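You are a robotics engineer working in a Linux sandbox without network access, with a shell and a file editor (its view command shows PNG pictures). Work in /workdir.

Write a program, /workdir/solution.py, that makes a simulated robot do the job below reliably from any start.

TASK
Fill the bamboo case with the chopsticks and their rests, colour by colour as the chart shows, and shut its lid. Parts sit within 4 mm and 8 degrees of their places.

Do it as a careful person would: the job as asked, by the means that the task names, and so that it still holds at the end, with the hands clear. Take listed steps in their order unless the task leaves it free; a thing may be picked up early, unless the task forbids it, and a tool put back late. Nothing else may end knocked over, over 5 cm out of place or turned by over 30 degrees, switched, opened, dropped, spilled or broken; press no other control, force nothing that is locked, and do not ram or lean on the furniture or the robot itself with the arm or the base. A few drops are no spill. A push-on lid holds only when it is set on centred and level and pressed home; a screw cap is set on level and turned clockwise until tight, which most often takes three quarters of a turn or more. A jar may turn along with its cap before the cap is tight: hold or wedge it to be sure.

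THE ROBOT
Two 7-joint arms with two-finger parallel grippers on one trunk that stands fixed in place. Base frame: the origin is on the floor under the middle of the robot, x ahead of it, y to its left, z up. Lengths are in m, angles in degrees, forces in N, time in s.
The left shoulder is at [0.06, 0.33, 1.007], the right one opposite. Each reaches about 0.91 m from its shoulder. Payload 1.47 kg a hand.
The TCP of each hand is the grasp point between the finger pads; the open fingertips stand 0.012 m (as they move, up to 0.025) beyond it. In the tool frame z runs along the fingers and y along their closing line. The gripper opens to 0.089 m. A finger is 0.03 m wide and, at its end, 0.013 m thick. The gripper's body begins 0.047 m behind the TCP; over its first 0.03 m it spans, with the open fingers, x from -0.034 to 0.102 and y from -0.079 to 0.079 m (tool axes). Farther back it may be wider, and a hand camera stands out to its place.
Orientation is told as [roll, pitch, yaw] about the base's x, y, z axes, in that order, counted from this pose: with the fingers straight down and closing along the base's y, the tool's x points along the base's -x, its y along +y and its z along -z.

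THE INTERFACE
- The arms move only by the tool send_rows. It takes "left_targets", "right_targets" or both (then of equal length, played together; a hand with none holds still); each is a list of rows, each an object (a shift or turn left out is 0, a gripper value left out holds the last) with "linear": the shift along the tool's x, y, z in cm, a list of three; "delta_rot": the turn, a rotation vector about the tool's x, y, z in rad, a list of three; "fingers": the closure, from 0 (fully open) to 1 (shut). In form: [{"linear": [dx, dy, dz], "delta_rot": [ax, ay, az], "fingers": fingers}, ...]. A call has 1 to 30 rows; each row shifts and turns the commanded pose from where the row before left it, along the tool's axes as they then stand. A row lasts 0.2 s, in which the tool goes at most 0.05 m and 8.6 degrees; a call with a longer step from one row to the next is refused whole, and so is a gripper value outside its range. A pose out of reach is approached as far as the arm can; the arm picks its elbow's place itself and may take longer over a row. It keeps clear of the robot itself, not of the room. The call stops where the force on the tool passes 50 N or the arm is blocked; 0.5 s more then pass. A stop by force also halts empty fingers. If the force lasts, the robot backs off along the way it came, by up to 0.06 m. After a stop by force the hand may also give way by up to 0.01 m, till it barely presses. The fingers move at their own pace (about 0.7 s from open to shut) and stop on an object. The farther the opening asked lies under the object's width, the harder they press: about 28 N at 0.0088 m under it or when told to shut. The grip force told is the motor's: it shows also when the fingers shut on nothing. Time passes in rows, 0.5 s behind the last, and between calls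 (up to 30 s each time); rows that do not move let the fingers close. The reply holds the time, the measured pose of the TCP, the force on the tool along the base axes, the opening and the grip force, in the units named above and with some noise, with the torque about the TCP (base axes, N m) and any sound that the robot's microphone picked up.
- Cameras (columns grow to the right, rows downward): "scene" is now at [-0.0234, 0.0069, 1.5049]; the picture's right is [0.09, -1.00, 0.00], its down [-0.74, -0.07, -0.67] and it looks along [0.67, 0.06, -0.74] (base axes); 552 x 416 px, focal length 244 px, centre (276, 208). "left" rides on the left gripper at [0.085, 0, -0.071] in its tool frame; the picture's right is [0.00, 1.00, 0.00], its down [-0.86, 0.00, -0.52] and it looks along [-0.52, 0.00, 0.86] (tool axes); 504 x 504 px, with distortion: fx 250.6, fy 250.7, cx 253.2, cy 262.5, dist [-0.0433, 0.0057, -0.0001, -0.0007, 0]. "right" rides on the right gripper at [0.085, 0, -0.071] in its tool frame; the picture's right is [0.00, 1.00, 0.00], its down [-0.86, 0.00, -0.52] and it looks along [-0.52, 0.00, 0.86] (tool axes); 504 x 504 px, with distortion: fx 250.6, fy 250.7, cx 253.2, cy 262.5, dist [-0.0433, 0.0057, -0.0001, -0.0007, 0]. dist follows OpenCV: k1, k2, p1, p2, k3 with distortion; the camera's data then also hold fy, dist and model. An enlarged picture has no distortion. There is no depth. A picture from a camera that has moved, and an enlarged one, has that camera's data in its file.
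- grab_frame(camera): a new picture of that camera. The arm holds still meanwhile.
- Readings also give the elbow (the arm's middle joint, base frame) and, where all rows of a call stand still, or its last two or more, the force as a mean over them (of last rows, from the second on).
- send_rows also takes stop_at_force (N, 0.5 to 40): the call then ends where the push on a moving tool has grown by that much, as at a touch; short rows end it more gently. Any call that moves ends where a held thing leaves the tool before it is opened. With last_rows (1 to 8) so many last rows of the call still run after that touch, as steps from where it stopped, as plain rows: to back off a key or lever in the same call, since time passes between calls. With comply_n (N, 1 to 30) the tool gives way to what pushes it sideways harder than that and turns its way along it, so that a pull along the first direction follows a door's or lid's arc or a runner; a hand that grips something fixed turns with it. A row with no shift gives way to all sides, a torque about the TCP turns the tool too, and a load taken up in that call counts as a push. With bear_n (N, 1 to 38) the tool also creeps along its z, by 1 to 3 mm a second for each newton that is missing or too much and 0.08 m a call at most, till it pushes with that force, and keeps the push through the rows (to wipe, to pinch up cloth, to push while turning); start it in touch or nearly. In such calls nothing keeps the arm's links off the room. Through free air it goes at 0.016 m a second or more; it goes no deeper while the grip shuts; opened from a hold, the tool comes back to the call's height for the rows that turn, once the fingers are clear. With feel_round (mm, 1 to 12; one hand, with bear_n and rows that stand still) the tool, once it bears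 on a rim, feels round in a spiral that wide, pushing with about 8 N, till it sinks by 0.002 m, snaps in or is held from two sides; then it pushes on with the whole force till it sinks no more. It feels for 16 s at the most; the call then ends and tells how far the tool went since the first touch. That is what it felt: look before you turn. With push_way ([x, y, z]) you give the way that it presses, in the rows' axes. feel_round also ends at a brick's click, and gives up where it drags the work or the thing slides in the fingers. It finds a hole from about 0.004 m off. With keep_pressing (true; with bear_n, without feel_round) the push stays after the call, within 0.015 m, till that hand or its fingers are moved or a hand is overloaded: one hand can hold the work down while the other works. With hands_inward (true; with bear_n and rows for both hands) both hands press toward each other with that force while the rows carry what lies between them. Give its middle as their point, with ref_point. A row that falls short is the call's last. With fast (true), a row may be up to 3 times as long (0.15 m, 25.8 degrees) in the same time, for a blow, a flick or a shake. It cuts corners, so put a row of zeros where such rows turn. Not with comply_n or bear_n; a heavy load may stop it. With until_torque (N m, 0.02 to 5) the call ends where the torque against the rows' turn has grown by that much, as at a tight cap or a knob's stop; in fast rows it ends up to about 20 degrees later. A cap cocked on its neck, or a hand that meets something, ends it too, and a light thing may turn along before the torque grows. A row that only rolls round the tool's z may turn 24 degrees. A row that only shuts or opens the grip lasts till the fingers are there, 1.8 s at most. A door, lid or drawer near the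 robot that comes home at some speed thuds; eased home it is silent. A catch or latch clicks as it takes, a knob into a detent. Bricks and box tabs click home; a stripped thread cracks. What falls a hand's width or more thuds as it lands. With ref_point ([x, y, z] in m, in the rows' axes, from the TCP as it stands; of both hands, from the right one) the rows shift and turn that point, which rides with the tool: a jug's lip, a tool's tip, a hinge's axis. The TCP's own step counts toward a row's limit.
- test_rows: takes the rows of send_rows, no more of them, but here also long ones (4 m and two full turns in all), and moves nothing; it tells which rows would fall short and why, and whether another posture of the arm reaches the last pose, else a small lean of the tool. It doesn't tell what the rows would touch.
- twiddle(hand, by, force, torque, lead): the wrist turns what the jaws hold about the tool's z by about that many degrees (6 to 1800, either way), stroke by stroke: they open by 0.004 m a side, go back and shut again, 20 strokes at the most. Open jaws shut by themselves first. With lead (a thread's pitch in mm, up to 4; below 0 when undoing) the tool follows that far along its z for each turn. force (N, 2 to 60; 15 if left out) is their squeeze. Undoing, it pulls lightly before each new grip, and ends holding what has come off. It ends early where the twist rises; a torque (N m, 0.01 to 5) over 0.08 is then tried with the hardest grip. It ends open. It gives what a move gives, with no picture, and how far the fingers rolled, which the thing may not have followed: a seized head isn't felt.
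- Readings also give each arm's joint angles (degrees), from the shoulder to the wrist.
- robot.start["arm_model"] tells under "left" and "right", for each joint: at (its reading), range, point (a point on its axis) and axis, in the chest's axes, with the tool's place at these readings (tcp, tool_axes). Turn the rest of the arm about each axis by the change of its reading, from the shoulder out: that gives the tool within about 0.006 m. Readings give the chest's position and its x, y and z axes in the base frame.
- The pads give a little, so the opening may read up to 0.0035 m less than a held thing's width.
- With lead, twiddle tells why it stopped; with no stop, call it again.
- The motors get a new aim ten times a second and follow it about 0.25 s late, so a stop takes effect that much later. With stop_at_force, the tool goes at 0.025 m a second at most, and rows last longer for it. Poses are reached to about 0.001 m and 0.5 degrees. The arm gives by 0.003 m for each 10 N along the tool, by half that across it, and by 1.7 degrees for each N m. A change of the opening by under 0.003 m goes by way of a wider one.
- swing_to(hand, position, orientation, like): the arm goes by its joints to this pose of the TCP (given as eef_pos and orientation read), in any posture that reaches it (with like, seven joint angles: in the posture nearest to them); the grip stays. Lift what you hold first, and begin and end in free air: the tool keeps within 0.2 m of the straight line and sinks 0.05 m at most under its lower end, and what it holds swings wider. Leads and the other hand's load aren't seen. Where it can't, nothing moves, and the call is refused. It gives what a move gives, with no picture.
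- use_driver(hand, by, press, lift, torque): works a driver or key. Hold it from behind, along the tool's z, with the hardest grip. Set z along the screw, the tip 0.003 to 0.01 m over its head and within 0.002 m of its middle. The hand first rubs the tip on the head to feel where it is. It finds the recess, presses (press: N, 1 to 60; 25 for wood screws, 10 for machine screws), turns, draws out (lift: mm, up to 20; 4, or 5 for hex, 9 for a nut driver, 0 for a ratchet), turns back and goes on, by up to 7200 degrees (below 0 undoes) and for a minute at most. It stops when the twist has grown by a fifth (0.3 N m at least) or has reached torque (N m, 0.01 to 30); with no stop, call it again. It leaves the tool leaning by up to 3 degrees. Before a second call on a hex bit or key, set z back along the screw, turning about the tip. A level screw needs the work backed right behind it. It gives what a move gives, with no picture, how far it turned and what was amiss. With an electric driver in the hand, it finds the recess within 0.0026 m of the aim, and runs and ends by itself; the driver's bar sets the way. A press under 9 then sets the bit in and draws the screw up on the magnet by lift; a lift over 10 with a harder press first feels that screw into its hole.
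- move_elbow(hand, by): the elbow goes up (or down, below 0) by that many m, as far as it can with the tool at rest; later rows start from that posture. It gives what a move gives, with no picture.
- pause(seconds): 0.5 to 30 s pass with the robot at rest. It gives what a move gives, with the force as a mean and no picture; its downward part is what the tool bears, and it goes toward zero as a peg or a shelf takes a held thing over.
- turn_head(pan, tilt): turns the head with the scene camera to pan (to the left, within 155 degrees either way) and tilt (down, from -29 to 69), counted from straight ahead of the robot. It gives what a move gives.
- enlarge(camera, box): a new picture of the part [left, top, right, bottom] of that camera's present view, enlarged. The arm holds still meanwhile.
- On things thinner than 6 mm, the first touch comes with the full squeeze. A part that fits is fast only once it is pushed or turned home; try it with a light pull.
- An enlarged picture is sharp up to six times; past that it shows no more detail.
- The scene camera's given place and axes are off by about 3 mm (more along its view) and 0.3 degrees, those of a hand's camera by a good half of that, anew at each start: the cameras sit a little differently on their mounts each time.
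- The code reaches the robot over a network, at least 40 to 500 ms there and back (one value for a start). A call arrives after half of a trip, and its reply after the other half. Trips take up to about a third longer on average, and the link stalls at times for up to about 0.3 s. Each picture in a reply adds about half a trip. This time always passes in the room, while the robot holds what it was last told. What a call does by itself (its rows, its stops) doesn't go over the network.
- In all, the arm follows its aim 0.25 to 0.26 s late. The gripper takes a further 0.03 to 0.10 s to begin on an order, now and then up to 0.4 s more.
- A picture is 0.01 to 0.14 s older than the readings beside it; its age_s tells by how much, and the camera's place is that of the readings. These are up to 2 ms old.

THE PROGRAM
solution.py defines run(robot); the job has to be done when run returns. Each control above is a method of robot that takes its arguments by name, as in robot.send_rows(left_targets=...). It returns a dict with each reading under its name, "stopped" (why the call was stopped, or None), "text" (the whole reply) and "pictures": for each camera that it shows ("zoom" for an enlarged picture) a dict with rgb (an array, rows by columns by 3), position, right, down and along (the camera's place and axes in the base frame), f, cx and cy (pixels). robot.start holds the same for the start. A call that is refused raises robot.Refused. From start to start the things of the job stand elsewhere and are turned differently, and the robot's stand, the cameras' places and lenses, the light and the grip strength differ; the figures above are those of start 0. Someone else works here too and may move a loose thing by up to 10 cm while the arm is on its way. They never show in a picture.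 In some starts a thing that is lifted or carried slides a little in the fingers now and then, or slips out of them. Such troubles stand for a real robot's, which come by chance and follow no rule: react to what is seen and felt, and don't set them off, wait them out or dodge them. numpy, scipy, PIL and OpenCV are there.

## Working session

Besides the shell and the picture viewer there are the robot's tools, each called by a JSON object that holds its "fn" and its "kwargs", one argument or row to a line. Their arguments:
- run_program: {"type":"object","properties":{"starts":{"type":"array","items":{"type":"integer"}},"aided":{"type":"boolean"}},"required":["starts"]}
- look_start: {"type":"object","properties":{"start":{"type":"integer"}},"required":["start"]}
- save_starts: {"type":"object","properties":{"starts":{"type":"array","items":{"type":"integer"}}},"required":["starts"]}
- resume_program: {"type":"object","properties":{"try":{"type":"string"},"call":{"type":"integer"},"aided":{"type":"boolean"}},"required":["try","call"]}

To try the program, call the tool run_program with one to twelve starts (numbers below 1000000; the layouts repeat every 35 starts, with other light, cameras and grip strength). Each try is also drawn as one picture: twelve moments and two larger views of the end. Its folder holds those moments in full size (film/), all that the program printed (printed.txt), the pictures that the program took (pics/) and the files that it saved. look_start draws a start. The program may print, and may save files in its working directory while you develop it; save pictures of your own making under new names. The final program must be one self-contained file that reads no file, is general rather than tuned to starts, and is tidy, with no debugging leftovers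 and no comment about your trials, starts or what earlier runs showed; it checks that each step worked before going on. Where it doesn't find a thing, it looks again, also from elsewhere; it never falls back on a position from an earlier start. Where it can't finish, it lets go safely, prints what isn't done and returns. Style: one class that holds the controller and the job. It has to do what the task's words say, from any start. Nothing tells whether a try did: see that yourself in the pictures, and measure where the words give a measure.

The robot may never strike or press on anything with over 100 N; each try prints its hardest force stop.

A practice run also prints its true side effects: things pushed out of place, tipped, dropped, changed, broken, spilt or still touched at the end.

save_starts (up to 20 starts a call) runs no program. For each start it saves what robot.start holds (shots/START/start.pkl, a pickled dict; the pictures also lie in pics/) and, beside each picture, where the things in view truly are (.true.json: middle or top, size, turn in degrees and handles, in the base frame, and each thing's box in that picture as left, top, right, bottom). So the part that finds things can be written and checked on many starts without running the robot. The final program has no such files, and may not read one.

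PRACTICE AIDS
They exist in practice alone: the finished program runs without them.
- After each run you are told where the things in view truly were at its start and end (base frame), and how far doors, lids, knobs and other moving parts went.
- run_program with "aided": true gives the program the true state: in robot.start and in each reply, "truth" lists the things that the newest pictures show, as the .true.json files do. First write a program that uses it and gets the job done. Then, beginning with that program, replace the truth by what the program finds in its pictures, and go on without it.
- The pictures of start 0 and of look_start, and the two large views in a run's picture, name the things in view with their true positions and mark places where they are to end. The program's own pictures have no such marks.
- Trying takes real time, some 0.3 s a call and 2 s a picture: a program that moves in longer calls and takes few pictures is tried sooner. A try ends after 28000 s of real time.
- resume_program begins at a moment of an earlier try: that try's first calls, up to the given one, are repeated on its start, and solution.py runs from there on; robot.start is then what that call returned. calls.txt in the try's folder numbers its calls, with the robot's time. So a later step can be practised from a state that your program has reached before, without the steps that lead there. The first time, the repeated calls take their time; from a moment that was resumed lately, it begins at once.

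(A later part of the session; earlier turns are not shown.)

{"fn": "run_program", "kwargs": {
  "starts": [2067,2068,2069,2070,2071,2072,2073,2074,2075,2076,2077,2078]
}}

```text
start 2067: the program ran to its end; ended at 852 s after 565 calls; force stops 0; side effects: none; picture: runs/031_start2067/film.png
truly, at the start (base frame, m): bamboo case middle [0.651, 0.053, 0.753], turned -100.0 degrees; red chopstick rest middle [0.482, -0.158, 0.748], turned -19.0 degrees; red chopstick middle [0.7, 0.333, 0.758], turned 0.0 degrees; red chopstick middle [0.7, -0.235, 0.758], turned -180.0 degrees; yellow chopstick rest middle [0.5, 0.355, 0.748], turned 156.0 degrees; yellow chopstick middle [0.7, 0.277, 0.758], turned 0.0 degrees; yellow chopstick middle [0.7, -0.291, 0.758], turned -180.0 degrees; green chopstick rest middle [0.491, -0.303, 0.748], turned -175.0 degrees; green chopstick middle [0.7, 0.361, 0.758], turned 0.0 degrees; green chopstick middle [0.7, -0.263, 0.758], turned -180.0 degrees; blue chopstick rest middle [0.509, 0.273, 0.748], turned 65.0 degrees; blue chopstick middle [0.7, 0.249, 0.758], turned 0.0 degrees; blue chopstick middle [0.7, -0.207, 0.758], turned -180.0 degrees; black chopstick rest middle [0.499, -0.253, 0.748], turned 7.0 degrees; black chopstick middle [0.7, 0.305, 0.758], turned 0.0 degrees; black chopstick middle [0.7, -0.179, 0.758], turned -180.0 degrees
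truly, at the end (base frame, m): bamboo case middle [0.651, 0.053, 0.753], turned -100.0 degrees; red chopstick rest middle [0.746, 0.157, 0.753], turned 80.0 degrees; red chopstick middle [0.713, 0.008, 0.758], turned -100.0 degrees; red chopstick middle [0.729, 0.007, 0.758], turned -100.0 degrees; yellow chopstick rest middle [0.707, 0.162, 0.753], turned 80.0 degrees; yellow chopstick middle [0.675, 0.015, 0.758], turned -100.0 degrees; yellow chopstick middle [0.691, 0.015, 0.758], turned -100.0 degrees; green chopstick rest middle [0.671, 0.169, 0.753], turned 80.0 degrees; green chopstick middle [0.638, 0.021, 0.758], turned -100.0 degrees; green chopstick middle [0.654, 0.02, 0.758], turned -100.0 degrees; blue chopstick rest middle [0.632, 0.175, 0.753], turned 81.0 degrees; blue chopstick middle [0.615, 0.025, 0.758], turned -100.0 degrees; blue chopstick middle [0.601, 0.028, 0.758], turned -100.0 degrees; black chopstick rest middle [0.595, 0.183, 0.753], turned -100.0 degrees; black chopstick middle [0.579, 0.031, 0.758], turned -100.0 degrees; black chopstick middle [0.562, 0.035, 0.758], turned -100.0 degrees
Done: the case is packed and its lid is shut.

start 2068: the program ran to its end; ended at 856 s after 515 calls; force stops 0; side effects: none; picture: runs/031_start2068/film.png
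truly, at the start (base frame, m): bamboo case middle [0.595, 0.133, 0.753], turned -90.0 degrees; red chopstick rest middle [0.504, -0.101, 0.748], turned -62.0 degrees; red chopstick middle [0.7, 0.433, 0.758], turned 0.0 degrees; red chopstick middle [0.7, -0.135, 0.758], turned 180.0 degrees; yellow chopstick rest middle [0.529, 0.499, 0.748], turned -113.0 degrees; yellow chopstick middle [0.7, 0.377, 0.758], turned 0.0 degrees; yellow chopstick middle [0.7, -0.191, 0.758], turned 180.0 degrees; green chopstick rest middle [0.494, -0.173, 0.748], turned 37.0 degrees; green chopstick middle [0.7, 0.461, 0.758], turned 0.0 degrees; green chopstick middle [0.7, -0.163, 0.758], turned 180.0 degrees; blue chopstick rest middle [0.49, 0.345, 0.748], turned 36.0 degrees; blue chopstick middle [0.7, 0.349, 0.758], turned 0.0 degrees; blue chopstick middle [0.7, -0.107, 0.758], turned 180.0 degrees; black chopstick rest middle [0.558, -0.129, 0.748], turned -81.0 degrees; black chopstick middle [0.7, 0.405, 0.758], turned 0.0 degrees; black chopstick middle [0.7, -0.079, 0.758], turned 180.0 degrees
truly, at the end (base frame, m): bamboo case middle [0.589, 0.101, 0.753], turned -87.0 degrees; red chopstick rest middle [0.66, 0.222, 0.753], turned 92.0 degrees; red chopstick middle [0.675, 0.072, 0.758], turned -87.0 degrees; red chopstick middle [0.659, 0.071, 0.758], turned -87.0 degrees; yellow chopstick rest middle [0.622, 0.219, 0.753], turned -87.0 degrees; yellow chopstick middle [0.621, 0.07, 0.758], turned -87.0 degrees; yellow chopstick middle [0.637, 0.069, 0.758], turned -87.0 degrees; green chopstick rest middle [0.584, 0.217, 0.753], turned 93.0 degrees; green chopstick middle [0.583, 0.067, 0.758], turned -87.0 degrees; green chopstick middle [0.599, 0.067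, 0.758], turned -87.0 degrees; blue chopstick rest middle [0.546, 0.217, 0.753], turned -87.0 degrees; blue chopstick middle [0.545, 0.066, 0.758], turned -87.0 degrees; blue chopstick middle [0.576, 0.064, 0.762], turned -100.0 degrees; black chopstick rest middle [0.558, -0.129, 0.748], turned -81.0 degrees; black chopstick middle [0.522, 0.094, 0.762], turned -88.0 degrees; black chopstick middle [0.506, 0.063, 0.758], turned -87.0 degrees
Not done: the case can't be found. 13 of 15 parts are packed and the lid isn't shut.

start 2069: the program ran to its end; ended at 938 s after 530 calls; force stops 0; side effects: none; picture: runs/031_start2069/film.png
truly, at the start (base frame, m): bamboo case middle [0.617, 0.17, 0.753], turned -92.0 degrees; red chopstick rest middle [0.472, -0.054, 0.748], turned 27.0 degrees; red chopstick middle [0.7, 0.433, 0.758], turned 0.0 degrees; red chopstick middle [0.7, -0.135, 0.758], turned 180.0 degrees; yellow chopstick rest middle [0.512, 0.496, 0.748], turned 75.0 degrees; yellow chopstick middle [0.7, 0.377, 0.758], turned 0.0 degrees; yellow chopstick middle [0.7, -0.191, 0.758], turned 180.0 degrees; green chopstick rest middle [0.469, -0.162, 0.748], turned 39.0 degrees; green chopstick middle [0.7, 0.461, 0.758], turned 0.0 degrees; green chopstick middle [0.7, -0.163, 0.758], turned 180.0 degrees; blue chopstick rest middle [0.472, 0.365, 0.748], turned -89.0 degrees; blue chopstick middle [0.7, 0.349, 0.758], turned 0.0 degrees; blue chopstick middle [0.7, -0.107, 0.758], turned 180.0 degrees; black chopstick rest middle [0.539, -0.165, 0.748], turned -35.0 degrees; black chopstick middle [0.7, 0.405, 0.758], turned 0.0 degrees; black chopstick middle [0.7, -0.079, 0.758], turned 180.0 degrees
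truly, at the end (base frame, m): bamboo case middle [0.617, 0.17, 0.753], turned -92.0 degrees; red chopstick rest middle [0.698, 0.285, 0.753], turned -92.0 degrees; red chopstick middle [0.685, 0.135, 0.758], turned -92.0 degrees; red chopstick middle [0.701, 0.134, 0.758], turned -92.0 degrees; yellow chopstick rest middle [0.659, 0.286, 0.753], turned -91.0 degrees; yellow chopstick middle [0.645, 0.135, 0.758], turned -92.0 degrees; yellow chopstick middle [0.663, 0.135, 0.758], turned -92.0 degrees; green chopstick rest middle [0.621, 0.288, 0.753], turned -92.0 degrees; green chopstick middle [0.609, 0.137, 0.758], turned -92.0 degrees; green chopstick middle [0.625, 0.136, 0.758], turned -92.0 degrees; blue chopstick rest middle [0.583, 0.286, 0.753], turned -91.0 degrees; blue chopstick middle [0.571, 0.138, 0.758], turned -92.0 degrees; blue chopstick middle [0.586, 0.138, 0.758], turned -92.0 degrees; black chopstick rest middle [0.546, 0.29, 0.753], turned -92.0 degrees; black chopstick middle [0.548, 0.139, 0.758], turned -91.0 degrees; black chopstick middle [0.532, 0.139, 0.758], turned -92.0 degrees
Done: the case is packed and its lid is shut.

start 2070: the program ran to its end; ended at 960 s after 567 calls; force stops 0; side effects: none; picture: runs/031_start2070/film.png
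truly, at the start (base frame, m): bamboo case middle [0.66, 0.266, 0.753], turned -9.0 degrees; red chopstick rest middle [0.525, 0.097, 0.748], turned 129.0 degrees; red chopstick middle [0.7, 0.533, 0.758], turned 0.0 degrees; red chopstick middle [0.7, -0.035, 0.758], turned 180.0 degrees; yellow chopstick rest middle [0.536, 0.604, 0.748], turned -136.0 degrees; yellow chopstick middle [0.7, 0.477, 0.758], turned 0.0 degrees; yellow chopstick middle [0.7, -0.091, 0.758], turned 180.0 degrees; green chopstick rest middle [0.549, 0.013, 0.748], turned -126.0 degrees; green chopstick middle [0.7, 0.561, 0.758], turned 0.0 degrees; green chopstick middle [0.7, -0.063, 0.758], turned 180.0 degrees; blue chopstick rest middle [0.525, 0.447, 0.748], turned 26.0 degrees; blue chopstick middle [0.7, 0.449, 0.758], turned 0.0 degrees; blue chopstick middle [0.7, -0.007, 0.758], turned 180.0 degrees; black chopstick rest middle [0.501, 0.019, 0.748], turned -76.0 degrees; black chopstick middle [0.7, 0.505, 0.758], turned 0.0 degrees; black chopstick middle [0.7, 0.021, 0.758], turned 180.0 degrees
truly, at the end (base frame, m): bamboo case middle [0.653, 0.23, 0.753], turned -9.0 degrees; red chopstick rest middle [0.549, 0.324, 0.753], turned 171.0 degrees; red chopstick middle [0.697, 0.292, 0.758], turned -9.0 degrees; red chopstick middle [0.699, 0.308, 0.758], turned -9.0 degrees; yellow chopstick rest middle [0.544, 0.285, 0.753], turned 171.0 degrees; yellow chopstick middle [0.693, 0.27, 0.758], turned -9.0 degrees; yellow chopstick middle [0.691, 0.255, 0.758], turned -9.0 degrees; green chopstick rest middle [0.537, 0.247, 0.753], turned -9.0 degrees; green chopstick middle [0.684, 0.217, 0.758], turned -9.0 degrees; green chopstick middle [0.688, 0.232, 0.758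], turned -9.0 degrees; blue chopstick rest middle [0.531, 0.21, 0.753], turned 171.0 degrees; blue chopstick middle [0.679, 0.18, 0.758], turned -9.0 degrees; blue chopstick middle [0.681, 0.195, 0.758], turned -9.0 degrees; black chopstick rest middle [0.526, 0.173, 0.753], turned 171.0 degrees; black chopstick middle [0.674, 0.158, 0.758], turned -9.0 degrees; black chopstick middle [0.673, 0.142, 0.758], turned -8.0 degrees
Done: the case is packed and its lid is shut.

start 2071: the program ran to its end; ended at 827 s after 561 calls; force stops 0; side effects: none; picture: runs/031_start2071/film.png
truly, at the start (base frame, m): bamboo case middle [0.707, 0.041, 0.753], turned -91.0 degrees; red chopstick rest middle [0.556, -0.147, 0.748], turned -179.0 degrees; red chopstick middle [0.75, 0.333, 0.758], turned 0.0 degrees; red chopstick middle [0.75, -0.235, 0.758], turned -180.0 degrees; yellow chopstick rest middle [0.543, 0.381, 0.748], turned 124.0 degrees; yellow chopstick middle [0.75, 0.277, 0.758], turned 0.0 degrees; yellow chopstick middle [0.75, -0.291, 0.758], turned -180.0 degrees; green chopstick rest middle [0.544, -0.282, 0.748], turned 29.0 degrees; green chopstick middle [0.75, 0.361, 0.758], turned 0.0 degrees; green chopstick middle [0.75, -0.263, 0.758], turned -180.0 degrees; blue chopstick rest middle [0.528, 0.188, 0.748], turned -95.0 degrees; blue chopstick middle [0.75, 0.249, 0.758], turned 0.0 degrees; blue chopstick middle [0.75, -0.207, 0.758], turned -180.0 degrees; black chopstick rest middle [0.582, -0.215, 0.748], turned -16.0 degrees; black chopstick middle [0.75, 0.305, 0.758], turned 0.0 degrees; black chopstick middle [0.75, -0.179, 0.758], turned -180.0 degrees
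truly, at the end (base frame, m): bamboo case middle [0.707, 0.042, 0.753], turned -91.0 degrees; red chopstick rest middle [0.785, 0.158, 0.753], turned 91.0 degrees; red chopstick middle [0.79, 0.007, 0.758], turned -91.0 degrees; red chopstick middle [0.775, 0.006, 0.758], turned -91.0 degrees; yellow chopstick rest middle [0.747, 0.157, 0.753], turned -91.0 degrees; yellow chopstick middle [0.753, 0.007, 0.758], turned -91.0 degrees; yellow chopstick middle [0.737, 0.008, 0.758], turned -91.0 degrees; green chopstick rest middle [0.709, 0.158, 0.753], turned -92.0 degrees; green chopstick middle [0.715, 0.007, 0.758], turned -91.0 degrees; green chopstick middle [0.699, 0.008, 0.758], turned -91.0 degrees; blue chopstick rest middle [0.67, 0.159, 0.753], turned 90.0 degrees; blue chopstick middle [0.677, 0.008, 0.758], turned -91.0 degrees; blue chopstick middle [0.66, 0.009, 0.758], turned -91.0 degrees; black chopstick rest middle [0.632, 0.159, 0.753], turned -91.0 degrees; black chopstick middle [0.638, 0.009, 0.758], turned -91.0 degrees; black chopstick middle [0.622, 0.009, 0.758], turned -91.0 degrees
Done: the case is packed and its lid is shut.

start 2072: the program ran to its end; ended at 833 s after 574 calls; force stops 0; side effects: none; picture: runs/031_start2072/film.png
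truly, at the start (base frame, m): bamboo case middle [0.605, 0.085, 0.753], turned -90.0 degrees; red chopstick rest middle [0.502, -0.136, 0.748], turned 65.0 degrees; red chopstick middle [0.7, 0.383, 0.758], turned 0.0 degrees; red chopstick middle [0.7, -0.185, 0.758], turned 180.0 degrees; yellow chopstick rest middle [0.511, 0.424, 0.748], turned -96.0 degrees; yellow chopstick middle [0.7, 0.327, 0.758], turned 0.0 degrees; yellow chopstick middle [0.7, -0.241, 0.758], turned 180.0 degrees; green chopstick rest middle [0.504, -0.245, 0.748], turned -12.0 degrees; green chopstick middle [0.7, 0.411, 0.758], turned 0.0 degrees; green chopstick middle [0.7, -0.213, 0.758], turned 180.0 degrees; blue chopstick rest middle [0.524, 0.33, 0.748], turned 122.0 degrees; blue chopstick middle [0.7, 0.299, 0.758], turned 0.0 degrees; blue chopstick middle [0.7, -0.157, 0.758], turned 180.0 degrees; black chopstick rest middle [0.511, -0.188, 0.748], turned -6.0 degrees; black chopstick middle [0.7, 0.355, 0.758], turned 0.0 degrees; black chopstick middle [0.7, -0.129, 0.758], turned 180.0 degrees
truly, at the end (base frame, m): bamboo case middle [0.605, 0.084, 0.753], turned -90.0 degrees; red chopstick rest middle [0.681, 0.203, 0.753], turned 90.0 degrees; red chopstick middle [0.689, 0.052, 0.758], turned -90.0 degrees; red chopstick middle [0.672, 0.052, 0.758], turned -90.0 degrees; yellow chopstick rest middle [0.642, 0.202, 0.753], turned 90.0 degrees; yellow chopstick middle [0.635, 0.053, 0.758], turned -90.0 degrees; yellow chopstick middle [0.651, 0.052, 0.758], turned -90.0 degrees; green chopstick rest middle [0.605, 0.203, 0.753], turned -90.0 degrees; green chopstick middle [0.597, 0.052, 0.758], turned -90.0 degrees; green chopstick middle [0.613, 0.053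, 0.758], turned -90.0 degrees; blue chopstick rest middle [0.567, 0.202, 0.753], turned 90.0 degrees; blue chopstick middle [0.559, 0.052, 0.758], turned -90.0 degrees; blue chopstick middle [0.574, 0.051, 0.758], turned -90.0 degrees; black chopstick rest middle [0.528, 0.201, 0.753], turned 90.0 degrees; black chopstick middle [0.537, 0.052, 0.758], turned -90.0 degrees; black chopstick middle [0.52, 0.051, 0.758], turned -90.0 degrees
Done: the case is packed and its lid is shut.

start 2073: the program ran to its end; ended at 1267 s after 722 calls; force stops 0; side effects: none; picture: runs/031_start2073/film.png
truly, at the start (base frame, m): bamboo case middle [0.72, 0.149, 0.753], turned -19.0 degrees; red chopstick rest middle [0.595, -0.116, 0.748], turned 127.0 degrees; red chopstick middle [0.75, 0.433, 0.758], turned 0.0 degrees; red chopstick middle [0.75, -0.135, 0.758], turned 180.0 degrees; yellow chopstick rest middle [0.596, 0.509, 0.748], turned -34.0 degrees; yellow chopstick middle [0.75, 0.377, 0.758], turned 0.0 degrees; yellow chopstick middle [0.75, -0.191, 0.758], turned 180.0 degrees; green chopstick rest middle [0.601, -0.188, 0.748], turned 55.0 degrees; green chopstick middle [0.75, 0.461, 0.758], turned 0.0 degrees; green chopstick middle [0.75, -0.163, 0.758], turned 180.0 degrees; blue chopstick rest middle [0.569, 0.359, 0.748], turned -100.0 degrees; blue chopstick middle [0.75, 0.349, 0.758], turned 0.0 degrees; blue chopstick middle [0.75, -0.107, 0.758], turned 180.0 degrees; black chopstick rest middle [0.533, -0.167, 0.748], turned 162.0 degrees; black chopstick middle [0.75, 0.405, 0.758], turned 0.0 degrees; black chopstick middle [0.75, -0.079, 0.758], turned 180.0 degrees
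truly, at the end (base frame, m): bamboo case middle [0.712, 0.118, 0.753], turned -18.0 degrees; red chopstick rest middle [0.624, 0.228, 0.753], turned 161.0 degrees; red chopstick middle [0.766, 0.171, 0.758], turned -19.0 degrees; red chopstick middle [0.77, 0.187, 0.758], turned -18.0 degrees; yellow chopstick rest middle [0.613, 0.192, 0.753], turned -18.0 degrees; yellow chopstick middle [0.754, 0.136, 0.758], turned -18.0 degrees; yellow chopstick middle [0.758, 0.151, 0.758], turned -19.0 degrees; green chopstick rest middle [0.6, 0.156, 0.753], turned 162.0 degrees; green chopstick middle [0.741, 0.1, 0.758], turned -18.0 degrees; green chopstick middle [0.746, 0.115, 0.758], turned -19.0 degrees; blue chopstick rest middle [0.589, 0.117, 0.753], turned 161.0 degrees; blue chopstick middle [0.73, 0.064, 0.758], turned -18.0 degrees; blue chopstick middle [0.735, 0.079, 0.758], turned -19.0 degrees; black chopstick rest middle [0.578, 0.084, 0.753], turned 161.0 degrees; black chopstick middle [0.723, 0.042, 0.758], turned -18.0 degrees; black chopstick middle [0.717, 0.027, 0.758], turned -19.0 degrees
Done: the case is packed and its lid is shut.

start 2074: the program ran to its end; ended at 783 s after 522 calls; force stops 0; side effects: none; picture: runs/031_start2074/film.png
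truly, at the start (base frame, m): bamboo case middle [0.597, 0.258, 0.753], turned -95.0 degrees; red chopstick rest middle [0.503, 0.044, 0.748], turned 90.0 degrees; red chopstick middle [0.65, 0.533, 0.758], turned 0.0 degrees; red chopstick middle [0.65, -0.035, 0.758], turned 180.0 degrees; yellow chopstick rest middle [0.499, 0.481, 0.748], turned -87.0 degrees; yellow chopstick middle [0.65, 0.477, 0.758], turned 0.0 degrees; yellow chopstick middle [0.65, -0.091, 0.758], turned 180.0 degrees; green chopstick rest middle [0.427, -0.099, 0.748], turned 17.0 degrees; green chopstick middle [0.65, 0.561, 0.758], turned 0.0 degrees; green chopstick middle [0.65, -0.063, 0.758], turned 180.0 degrees; blue chopstick rest middle [0.429, 0.552, 0.748], turned 94.0 degrees; blue chopstick middle [0.65, 0.449, 0.758], turned 0.0 degrees; blue chopstick middle [0.65, -0.007, 0.758], turned 180.0 degrees; black chopstick rest middle [0.483, -0.052, 0.748], turned 28.0 degrees; black chopstick middle [0.65, 0.505, 0.758], turned 0.0 degrees; black chopstick middle [0.65, 0.021, 0.758], turned 180.0 degrees
truly, at the end (base frame, m): bamboo case middle [0.6, 0.256, 0.753], turned -95.0 degrees; red chopstick rest middle [0.686, 0.364, 0.753], turned 85.0 degrees; red chopstick middle [0.665, 0.217, 0.758], turned -95.0 degrees; red chopstick middle [0.679, 0.214, 0.758], turned -95.0 degrees; yellow chopstick rest middle [0.648, 0.369, 0.753], turned 85.0 degrees; yellow chopstick middle [0.627, 0.221, 0.758], turned -95.0 degrees; yellow chopstick middle [0.642, 0.217, 0.758], turned -95.0 degrees; green chopstick rest middle [0.61, 0.371, 0.753], turned -95.0 degrees; green chopstick middle [0.589, 0.224, 0.758], turned -95.0 degrees; green chopstick middle [0.605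, 0.222, 0.758], turned -95.0 degrees; blue chopstick rest middle [0.573, 0.376, 0.753], turned 85.0 degrees; blue chopstick middle [0.552, 0.227, 0.758], turned -95.0 degrees; blue chopstick middle [0.567, 0.226, 0.758], turned -95.0 degrees; black chopstick rest middle [0.534, 0.38, 0.753], turned -95.0 degrees; black chopstick middle [0.512, 0.231, 0.758], turned -95.0 degrees; black chopstick middle [0.528, 0.227, 0.758], turned -95.0 degrees
Done: the case is packed and its lid is shut.

start 2075: the program ran to its end; ended at 846 s after 547 calls; force stops 0; side effects: none; picture: runs/031_start2075/film.png
truly, at the start (base frame, m): bamboo case middle [0.639, 0.069, 0.753], turned -92.0 degrees; red chopstick rest middle [0.485, -0.041, 0.748], turned 86.0 degrees; red chopstick middle [0.7, 0.383, 0.758], turned 0.0 degrees; red chopstick middle [0.7, -0.185, 0.758], turned 180.0 degrees; yellow chopstick rest middle [0.499, 0.379, 0.748], turned -26.0 degrees; yellow chopstick middle [0.7, 0.327, 0.758], turned 0.0 degrees; yellow chopstick middle [0.7, -0.241, 0.758], turned 180.0 degrees; green chopstick rest middle [0.538, -0.259, 0.748], turned 22.0 degrees; green chopstick middle [0.7, 0.411, 0.758], turned 0.0 degrees; green chopstick middle [0.7, -0.213, 0.758], turned 180.0 degrees; blue chopstick rest middle [0.544, 0.288, 0.748], turned 71.0 degrees; blue chopstick middle [0.7, 0.299, 0.758], turned 0.0 degrees; blue chopstick middle [0.7, -0.157, 0.758], turned 180.0 degrees; black chopstick rest middle [0.523, -0.198, 0.748], turned 12.0 degrees; black chopstick middle [0.7, 0.355, 0.758], turned 0.0 degrees; black chopstick middle [0.7, -0.129, 0.758], turned 180.0 degrees
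truly, at the end (base frame, m): bamboo case middle [0.638, 0.068, 0.753], turned -92.0 degrees; red chopstick rest middle [0.719, 0.182, 0.753], turned 88.0 degrees; red chopstick middle [0.704, 0.031, 0.758], turned -92.0 degrees; red chopstick middle [0.722, 0.033, 0.758], turned -92.0 degrees; yellow chopstick rest middle [0.68, 0.183, 0.753], turned -92.0 degrees; yellow chopstick middle [0.668, 0.033, 0.758], turned -92.0 degrees; yellow chopstick middle [0.683, 0.033, 0.758], turned -92.0 degrees; green chopstick rest middle [0.642, 0.184, 0.753], turned -92.0 degrees; green chopstick middle [0.63, 0.035, 0.758], turned -92.0 degrees; green chopstick middle [0.644, 0.034, 0.758], turned -92.0 degrees; blue chopstick rest middle [0.603, 0.186, 0.753], turned -92.0 degrees; blue chopstick middle [0.607, 0.036, 0.758], turned -92.0 degrees; blue chopstick middle [0.592, 0.036, 0.758], turned -92.0 degrees; black chopstick rest middle [0.566, 0.187, 0.753], turned 88.0 degrees; black chopstick middle [0.569, 0.036, 0.758], turned -91.0 degrees; black chopstick middle [0.553, 0.036, 0.758], turned -92.0 degrees
Done: the case is packed and its lid is shut.

start 2076: the program ran to its end; ended at 869 s after 581 calls; force stops 0; side effects: none; picture: runs/031_start2076/film.png
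truly, at the start (base frame, m): bamboo case middle [0.585, 0.037, 0.753], turned -75.0 degrees; red chopstick rest middle [0.489, -0.17, 0.748], turned 25.0 degrees; red chopstick middle [0.65, 0.333, 0.758], turned 0.0 degrees; red chopstick middle [0.65, -0.235, 0.758], turned 180.0 degrees; yellow chopstick rest middle [0.451, 0.404, 0.748], turned 35.0 degrees; yellow chopstick middle [0.65, 0.277, 0.758], turned 0.0 degrees; yellow chopstick middle [0.65, -0.291, 0.758], turned 180.0 degrees; green chopstick rest middle [0.478, -0.319, 0.748], turned -9.0 degrees; green chopstick middle [0.65, 0.361, 0.758], turned 0.0 degrees; green chopstick middle [0.65, -0.263, 0.758], turned 180.0 degrees; blue chopstick rest middle [0.466, 0.292, 0.748], turned -167.0 degrees; blue chopstick middle [0.65, 0.249, 0.758], turned 0.0 degrees; blue chopstick middle [0.65, -0.207, 0.758], turned 180.0 degrees; black chopstick rest middle [0.462, -0.241, 0.748], turned -98.0 degrees; black chopstick middle [0.65, 0.305, 0.758], turned 0.0 degrees; black chopstick middle [0.65, -0.179, 0.758], turned 180.0 degrees
truly, at the end (base frame, m): bamboo case middle [0.585, 0.037, 0.753], turned -75.0 degrees; red chopstick rest middle [0.629, 0.169, 0.753], turned -75.0 degrees; red chopstick middle [0.659, 0.021, 0.758], turned -75.0 degrees; red chopstick middle [0.675, 0.027, 0.758], turned -75.0 degrees; yellow chopstick rest middle [0.592, 0.16, 0.753], turned -75.0 degrees; yellow chopstick middle [0.639, 0.016, 0.758], turned -75.0 degrees; yellow chopstick middle [0.623, 0.014, 0.758], turned -75.0 degrees; green chopstick rest middle [0.555, 0.15, 0.753], turned -75.0 degrees; green chopstick middle [0.602, 0.006, 0.758], turned -75.0 degrees; green chopstick middle [0.586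, 0.004, 0.758], turned -75.0 degrees; blue chopstick rest middle [0.519, 0.139, 0.753], turned 106.0 degrees; blue chopstick middle [0.565, -0.004, 0.758], turned -75.0 degrees; blue chopstick middle [0.55, -0.006, 0.758], turned -75.0 degrees; black chopstick rest middle [0.482, 0.129, 0.753], turned 105.0 degrees; black chopstick middle [0.512, -0.018, 0.758], turned -75.0 degrees; black chopstick middle [0.528, -0.011, 0.758], turned -75.0 degrees
Done: the case is packed and its lid is shut.

start 2077: the program ran to its end; ended at 800 s after 543 calls; force stops 0; side effects: none; picture: runs/031_start2077/film.png
truly, at the start (base frame, m): bamboo case middle [0.598, 0.167, 0.753], turned -86.0 degrees; red chopstick rest middle [0.551, -0.062, 0.748], turned 115.0 degrees; red chopstick middle [0.7, 0.433, 0.758], turned 0.0 degrees; red chopstick middle [0.7, -0.135, 0.758], turned 180.0 degrees; yellow chopstick rest middle [0.499, 0.472, 0.748], turned 97.0 degrees; yellow chopstick middle [0.7, 0.377, 0.758], turned 0.0 degrees; yellow chopstick middle [0.7, -0.191, 0.758], turned 180.0 degrees; green chopstick rest middle [0.496, -0.203, 0.748], turned 0.0 degrees; green chopstick middle [0.7, 0.461, 0.758], turned 0.0 degrees; green chopstick middle [0.7, -0.163, 0.758], turned 180.0 degrees; blue chopstick rest middle [0.506, 0.403, 0.748], turned 6.0 degrees; blue chopstick middle [0.7, 0.349, 0.758], turned 0.0 degrees; blue chopstick middle [0.7, -0.107, 0.758], turned 180.0 degrees; black chopstick rest middle [0.5, -0.122, 0.748], turned -162.0 degrees; black chopstick middle [0.7, 0.405, 0.758], turned 0.0 degrees; black chopstick middle [0.7, -0.079, 0.758], turned 180.0 degrees
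truly, at the end (base frame, m): bamboo case middle [0.597, 0.166, 0.753], turned -86.0 degrees; red chopstick rest middle [0.666, 0.286, 0.753], turned 94.0 degrees; red chopstick middle [0.668, 0.137, 0.758], turned -86.0 degrees; red chopstick middle [0.683, 0.137, 0.758], turned -86.0 degrees; yellow chopstick rest middle [0.627, 0.284, 0.753], turned 94.0 degrees; yellow chopstick middle [0.645, 0.134, 0.758], turned -86.0 degrees; yellow chopstick middle [0.629, 0.133, 0.758], turned -86.0 degrees; green chopstick rest middle [0.588, 0.283, 0.753], turned 94.0 degrees; green chopstick middle [0.592, 0.131, 0.758], turned -86.0 degrees; green chopstick middle [0.608, 0.133, 0.758], turned -86.0 degrees; blue chopstick rest middle [0.55, 0.28, 0.753], turned -86.0 degrees; blue chopstick middle [0.57, 0.129, 0.758], turned -86.0 degrees; blue chopstick middle [0.555, 0.128, 0.758], turned -86.0 degrees; black chopstick rest middle [0.514, 0.278, 0.753], turned -86.0 degrees; black chopstick middle [0.531, 0.127, 0.758], turned -86.0 degrees; black chopstick middle [0.515, 0.126, 0.758], turned -86.0 degrees
Done: the case is packed and its lid is shut.

start 2078: the program ran to its end; ended at 1080 s after 588 calls; force stops 0; side effects: none; picture: runs/031_start2078/film.png
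truly, at the start (base frame, m): bamboo case middle [0.59, 0.062, 0.753], turned -86.0 degrees; red chopstick rest middle [0.436, -0.176, 0.748], turned 88.0 degrees; red chopstick middle [0.65, 0.333, 0.758], turned 0.0 degrees; red chopstick middle [0.65, -0.235, 0.758], turned 180.0 degrees; yellow chopstick rest middle [0.498, 0.318, 0.748], turned -116.0 degrees; yellow chopstick middle [0.65, 0.277, 0.758], turned 0.0 degrees; yellow chopstick middle [0.65, -0.291, 0.758], turned 180.0 degrees; green chopstick rest middle [0.474, -0.314, 0.748], turned 131.0 degrees; green chopstick middle [0.65, 0.361, 0.758], turned 0.0 degrees; green chopstick middle [0.65, -0.263, 0.758], turned 180.0 degrees; blue chopstick rest middle [0.425, 0.255, 0.748], turned -154.0 degrees; blue chopstick middle [0.65, 0.249, 0.758], turned 0.0 degrees; blue chopstick middle [0.65, -0.207, 0.758], turned 180.0 degrees; black chopstick rest middle [0.487, -0.208, 0.748], turned 137.0 degrees; black chopstick middle [0.65, 0.305, 0.758], turned 0.0 degrees; black chopstick middle [0.65, -0.179, 0.758], turned 180.0 degrees
truly, at the end (base frame, m): bamboo case middle [0.591, 0.061, 0.753], turned -86.0 degrees; red chopstick rest middle [0.66, 0.184, 0.753], turned -86.0 degrees; red chopstick middle [0.677, 0.034, 0.758], turned -86.0 degrees; red chopstick middle [0.662, 0.033, 0.758], turned -86.0 degrees; yellow chopstick rest middle [0.622, 0.181, 0.753], turned 94.0 degrees; yellow chopstick middle [0.64, 0.031, 0.758], turned -86.0 degrees; yellow chopstick middle [0.623, 0.029, 0.758], turned -86.0 degrees; green chopstick rest middle [0.584, 0.179, 0.753], turned 94.0 degrees; green chopstick middle [0.601, 0.028, 0.758], turned -86.0 degrees; green chopstick middle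 [0.586, 0.026, 0.758], turned -86.0 degrees; blue chopstick rest middle [0.546, 0.176, 0.753], turned 94.0 degrees; blue chopstick middle [0.563, 0.026, 0.758], turned -86.0 degrees; blue chopstick middle [0.548, 0.024, 0.758], turned -86.0 degrees; black chopstick rest middle [0.508, 0.172, 0.753], turned 94.0 degrees; black chopstick middle [0.508, 0.023, 0.758], turned -86.0 degrees; black chopstick middle [0.526, 0.023, 0.758], turned -86.0 degrees
Done: the case is packed and its lid is shut.
```

```bash
cd /workdir && cat ends.py; cat pm.py; cat trail.py; tail -75 runs/031_start2068/calls.txt | cut -c1-170; ls runs/031_start2068/pics | tail -5; ls runs/031_start2068
```

```text
import sys,glob,cv2,numpy as np
o=[]
for d in sorted(glob.glob(f'runs/{sys.argv[1]}_start*')):
    im=cv2.imread(sorted(glob.glob(d+'/film/*.png'))[-1]); h,w=im.shape[:2]
    im=cv2.resize(im[int(h*.2):int(h*.7),int(w*.25):int(w*.8)],(400,272),interpolation=cv2.INTER_CUBIC); cv2.putText(im,d.split('start')[1],(4,16),0,0.6,(0,255,255),2); o.append(im)
while len(o)%4: o.append(o[0]*0)
cv2.imwrite('m.png',np.vstack([np.hstack(o[i:i+4]) for i in range(0,len(o),4)]))
import sys,glob,cv2,numpy as np
run=sys.argv[1]; o=[]
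for n in sys.argv[2:]:
    f=glob.glob(f'runs/{run}/pics/{int(n):03d}_*.png')[0]; im=cv2.resize(cv2.imread(f),(400,400),interpolation=cv2.INTER_AREA); cv2.putText(im,f.split('/')[-1][:-4],(4,16),0,0.6,(0,255,255),2); o.append(im)
while len(o)%4: o.append(o[0]*0)
cv2.imwrite('m.png',np.vstack([np.hstack(o[i:i+4]) for i in range(0,len(o),4)]))
import sys,glob,json,numpy as np
run=sys.argv[1]; a,b=map(float,sys.argv[2:4])
C=[(int(l.split()[0]),float(l.split()[1]),l.split()[3]) for l in open(f'runs/{run}/calls.txt')]
F=[f for f in sorted(glob.glob(f'runs/{run}/pics/*.json'),key=lambda f:int(f.split('/')[-1].split('_')[0])) if '/000_' not in f and 'true' not in f]
out=[];k=0;sw=0
for n,t,name in C:
    sw+=name=='swing_to'
    if name in('grab_frame','enlarge'):
        f=F[k];k+=1;d=json.load(open(f))
        if a<=t<=b and f.split('_')[-1][0] in 'lr': out.append('%s%s@%d%s(%d,%d,%d)'%('|'*sw,f.split('/')[-1].split('_')[0],t,f.split('_')[-1][0],*(100*np.array(d['position']))))
        sw=0
print(' '.join(out))
441 759.6 s send_rows
442 760.7 s send_rows
443 760.9 s grab_frame
444 761.2 s test_rows
445 762.8 s send_rows
446 763.0 s grab_frame
447 764.8 s send_rows
448 766.0 s send_rows
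449 768.0 s send_rows
450 769.9 s send_rows
451 772.4 s send_rows
452 773.0 s test_rows
453 779.3 s send_rows
454 779.8 s grab_frame
455 781.1 s send_rows
456 782.2 s send_rows
457 784.0 s send_rows
458 786.3 s send_rows
459 787.5 s send_rows
460 789.4 s send_rows
461 789.6 s test_rows
462 790.7 s send_rows
463 791.0 s grab_frame
464 791.3 s test_rows
465 792.8 s send_rows
466 793.1 s grab_frame
467 795.6 s test_rows
468 801.0 s send_rows
469 802.6 s swing_to
470 804.0 s send_rows
471 804.2 s test_rows
472 807.0 s send_rows
473 807.2 s grab_frame
474 807.5 s test_rows
475 809.1 s send_rows
476 809.3 s grab_frame
477 811.0 s send_rows
478 812.4 s send_rows
479 814.4 s send_rows
480 815.7 s send_rows
481 818.2 s send_rows
482 818.8 s test_rows
483 825.5 s send_rows
484 828.6 s send_rows
485 828.9 s grab_frame
486 829.3 s grab_frame
487 830.6 s send_rows
488 831.7 s send_rows
489 833.4 s send_rows
490 835.3 s send_rows
491 836.8 s send_rows
492 838.7 s send_rows
493 839.0 s test_rows
494 840.1 s send_rows
495 840.3 s grab_frame
496 840.6 s test_rows
497 842.2 s send_rows
498 842.4 s grab_frame
499 843.0 s test_rows
500 847.5 s send_rows
501 847.7 s grab_frame
502 848.0 s enlarge
503 848.4 s enlarge
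504 848.8 s enlarge
505 849.2 s enlarge
506 851.1 s grab_frame
507 851.4 s enlarge
508 851.9 s enlarge
509 852.3 s enlarge
510 852.6 s enlarge
511 854.9 s grab_frame
512 855.2 s enlarge
513 855.6 s enlarge
514 856.0 s enlarge
515 856.3 s enlarge
557_zoom.png
558_zoom.json
558_zoom.png
559_zoom.json
559_zoom.png
calls.txt
film
film.png
pics
printed.txt
solution.py
```

View /workdir/runs/031_start2068/film.png

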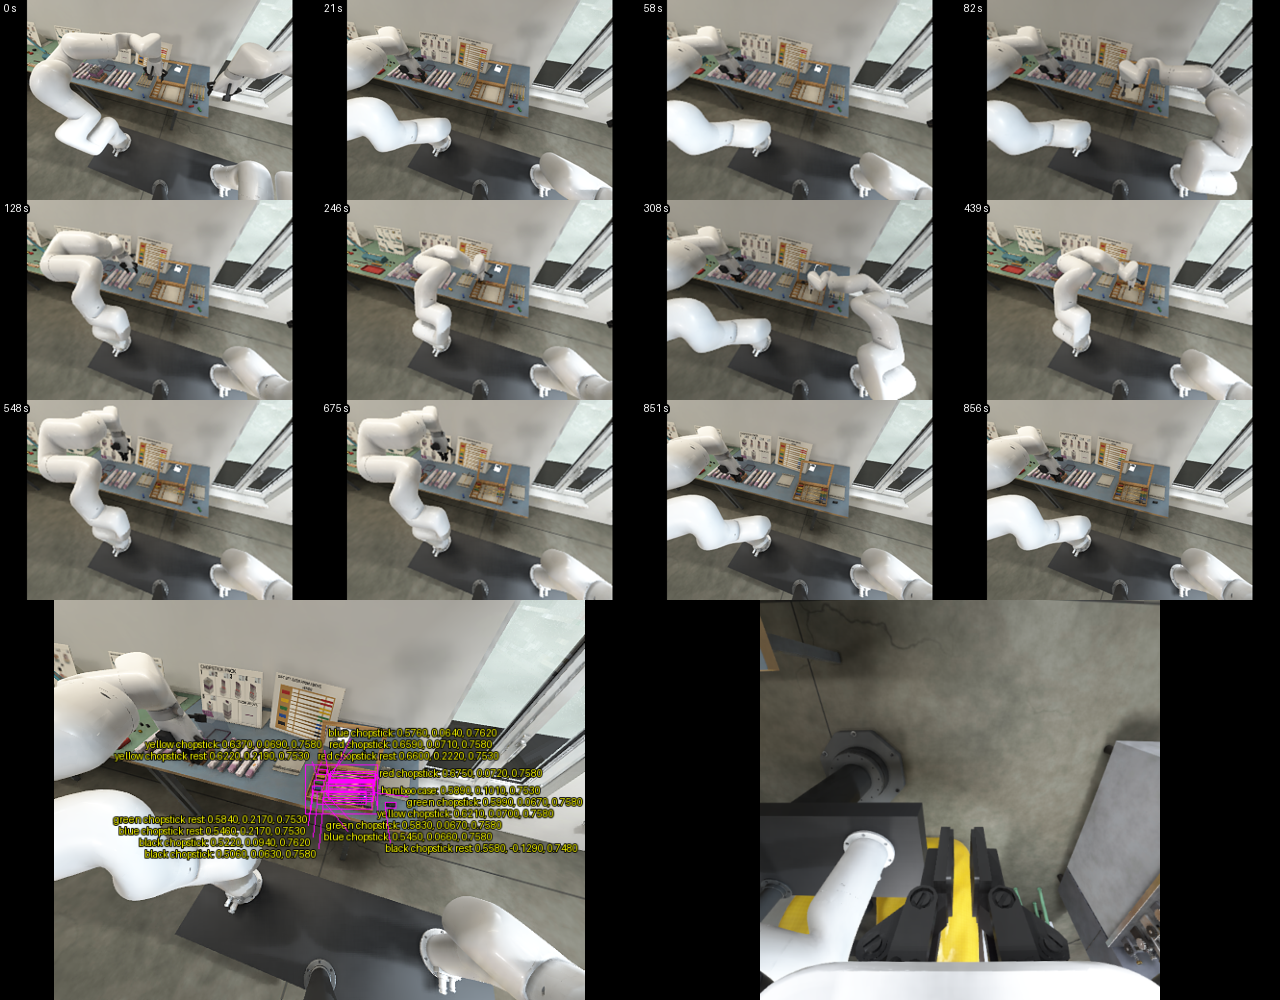

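```bash
cd /workdir && python trail.py 031_start2068 640 900; ls runs/031_start2068/pics | grep png | tail -32 | tr '\n' ' '; cat runs/031_start2068/printed.txt
```

```text
407@650r(56,18,87) 416@662r(56,18,90) 419@664r(50,14,92) |427@680l(78,40,92) 430@682l(78,34,89) 438@697l(52,1,88) 447@708l(51,1,90) 451@711l(57,1,94) 455@718l(52,44,91) 458@720l(56,39,89) 466@735l(55,16,87) 474@744l(55,16,89) 477@746l(50,16,92) |485@760r(72,-13,92) 488@763r(75,-7,90) 496@779r(54,16,87) 506@791r(56,16,89) 509@793r(51,12,93) |516@807l(78,46,92) 519@809l(78,40,89) 528@828l(56,1,87) 529@829l(56,1,87) 539@840l(58,1,89) 542@842l(53,1,94)
451_left.png 455_left.png 458_left.png 466_left.png 474_left.png 477_left.png 485_right.png 488_right.png 496_right.png 506_right.png 509_right.png 516_left.png 519_left.png 528_left.png 529_left.png 539_left.png 542_left.png 545_scene.png 546_zoom.png 547_zoom.png 548_zoom.png 549_zoom.png 550_scene.png 551_zoom.png 552_zoom.png 553_zoom.png 554_zoom.png 555_scene.png 556_zoom.png 557_zoom.png 558_zoom.png 559_zoom.png Not done: the case can't be found. 13 of 15 parts are packed and the lid isn't shut.
```

```bash
cd /workdir && python pm.py 031_start2068 447 451 474 477 496 506 509 528 529 539 542 547
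```

```text
(no output)
```

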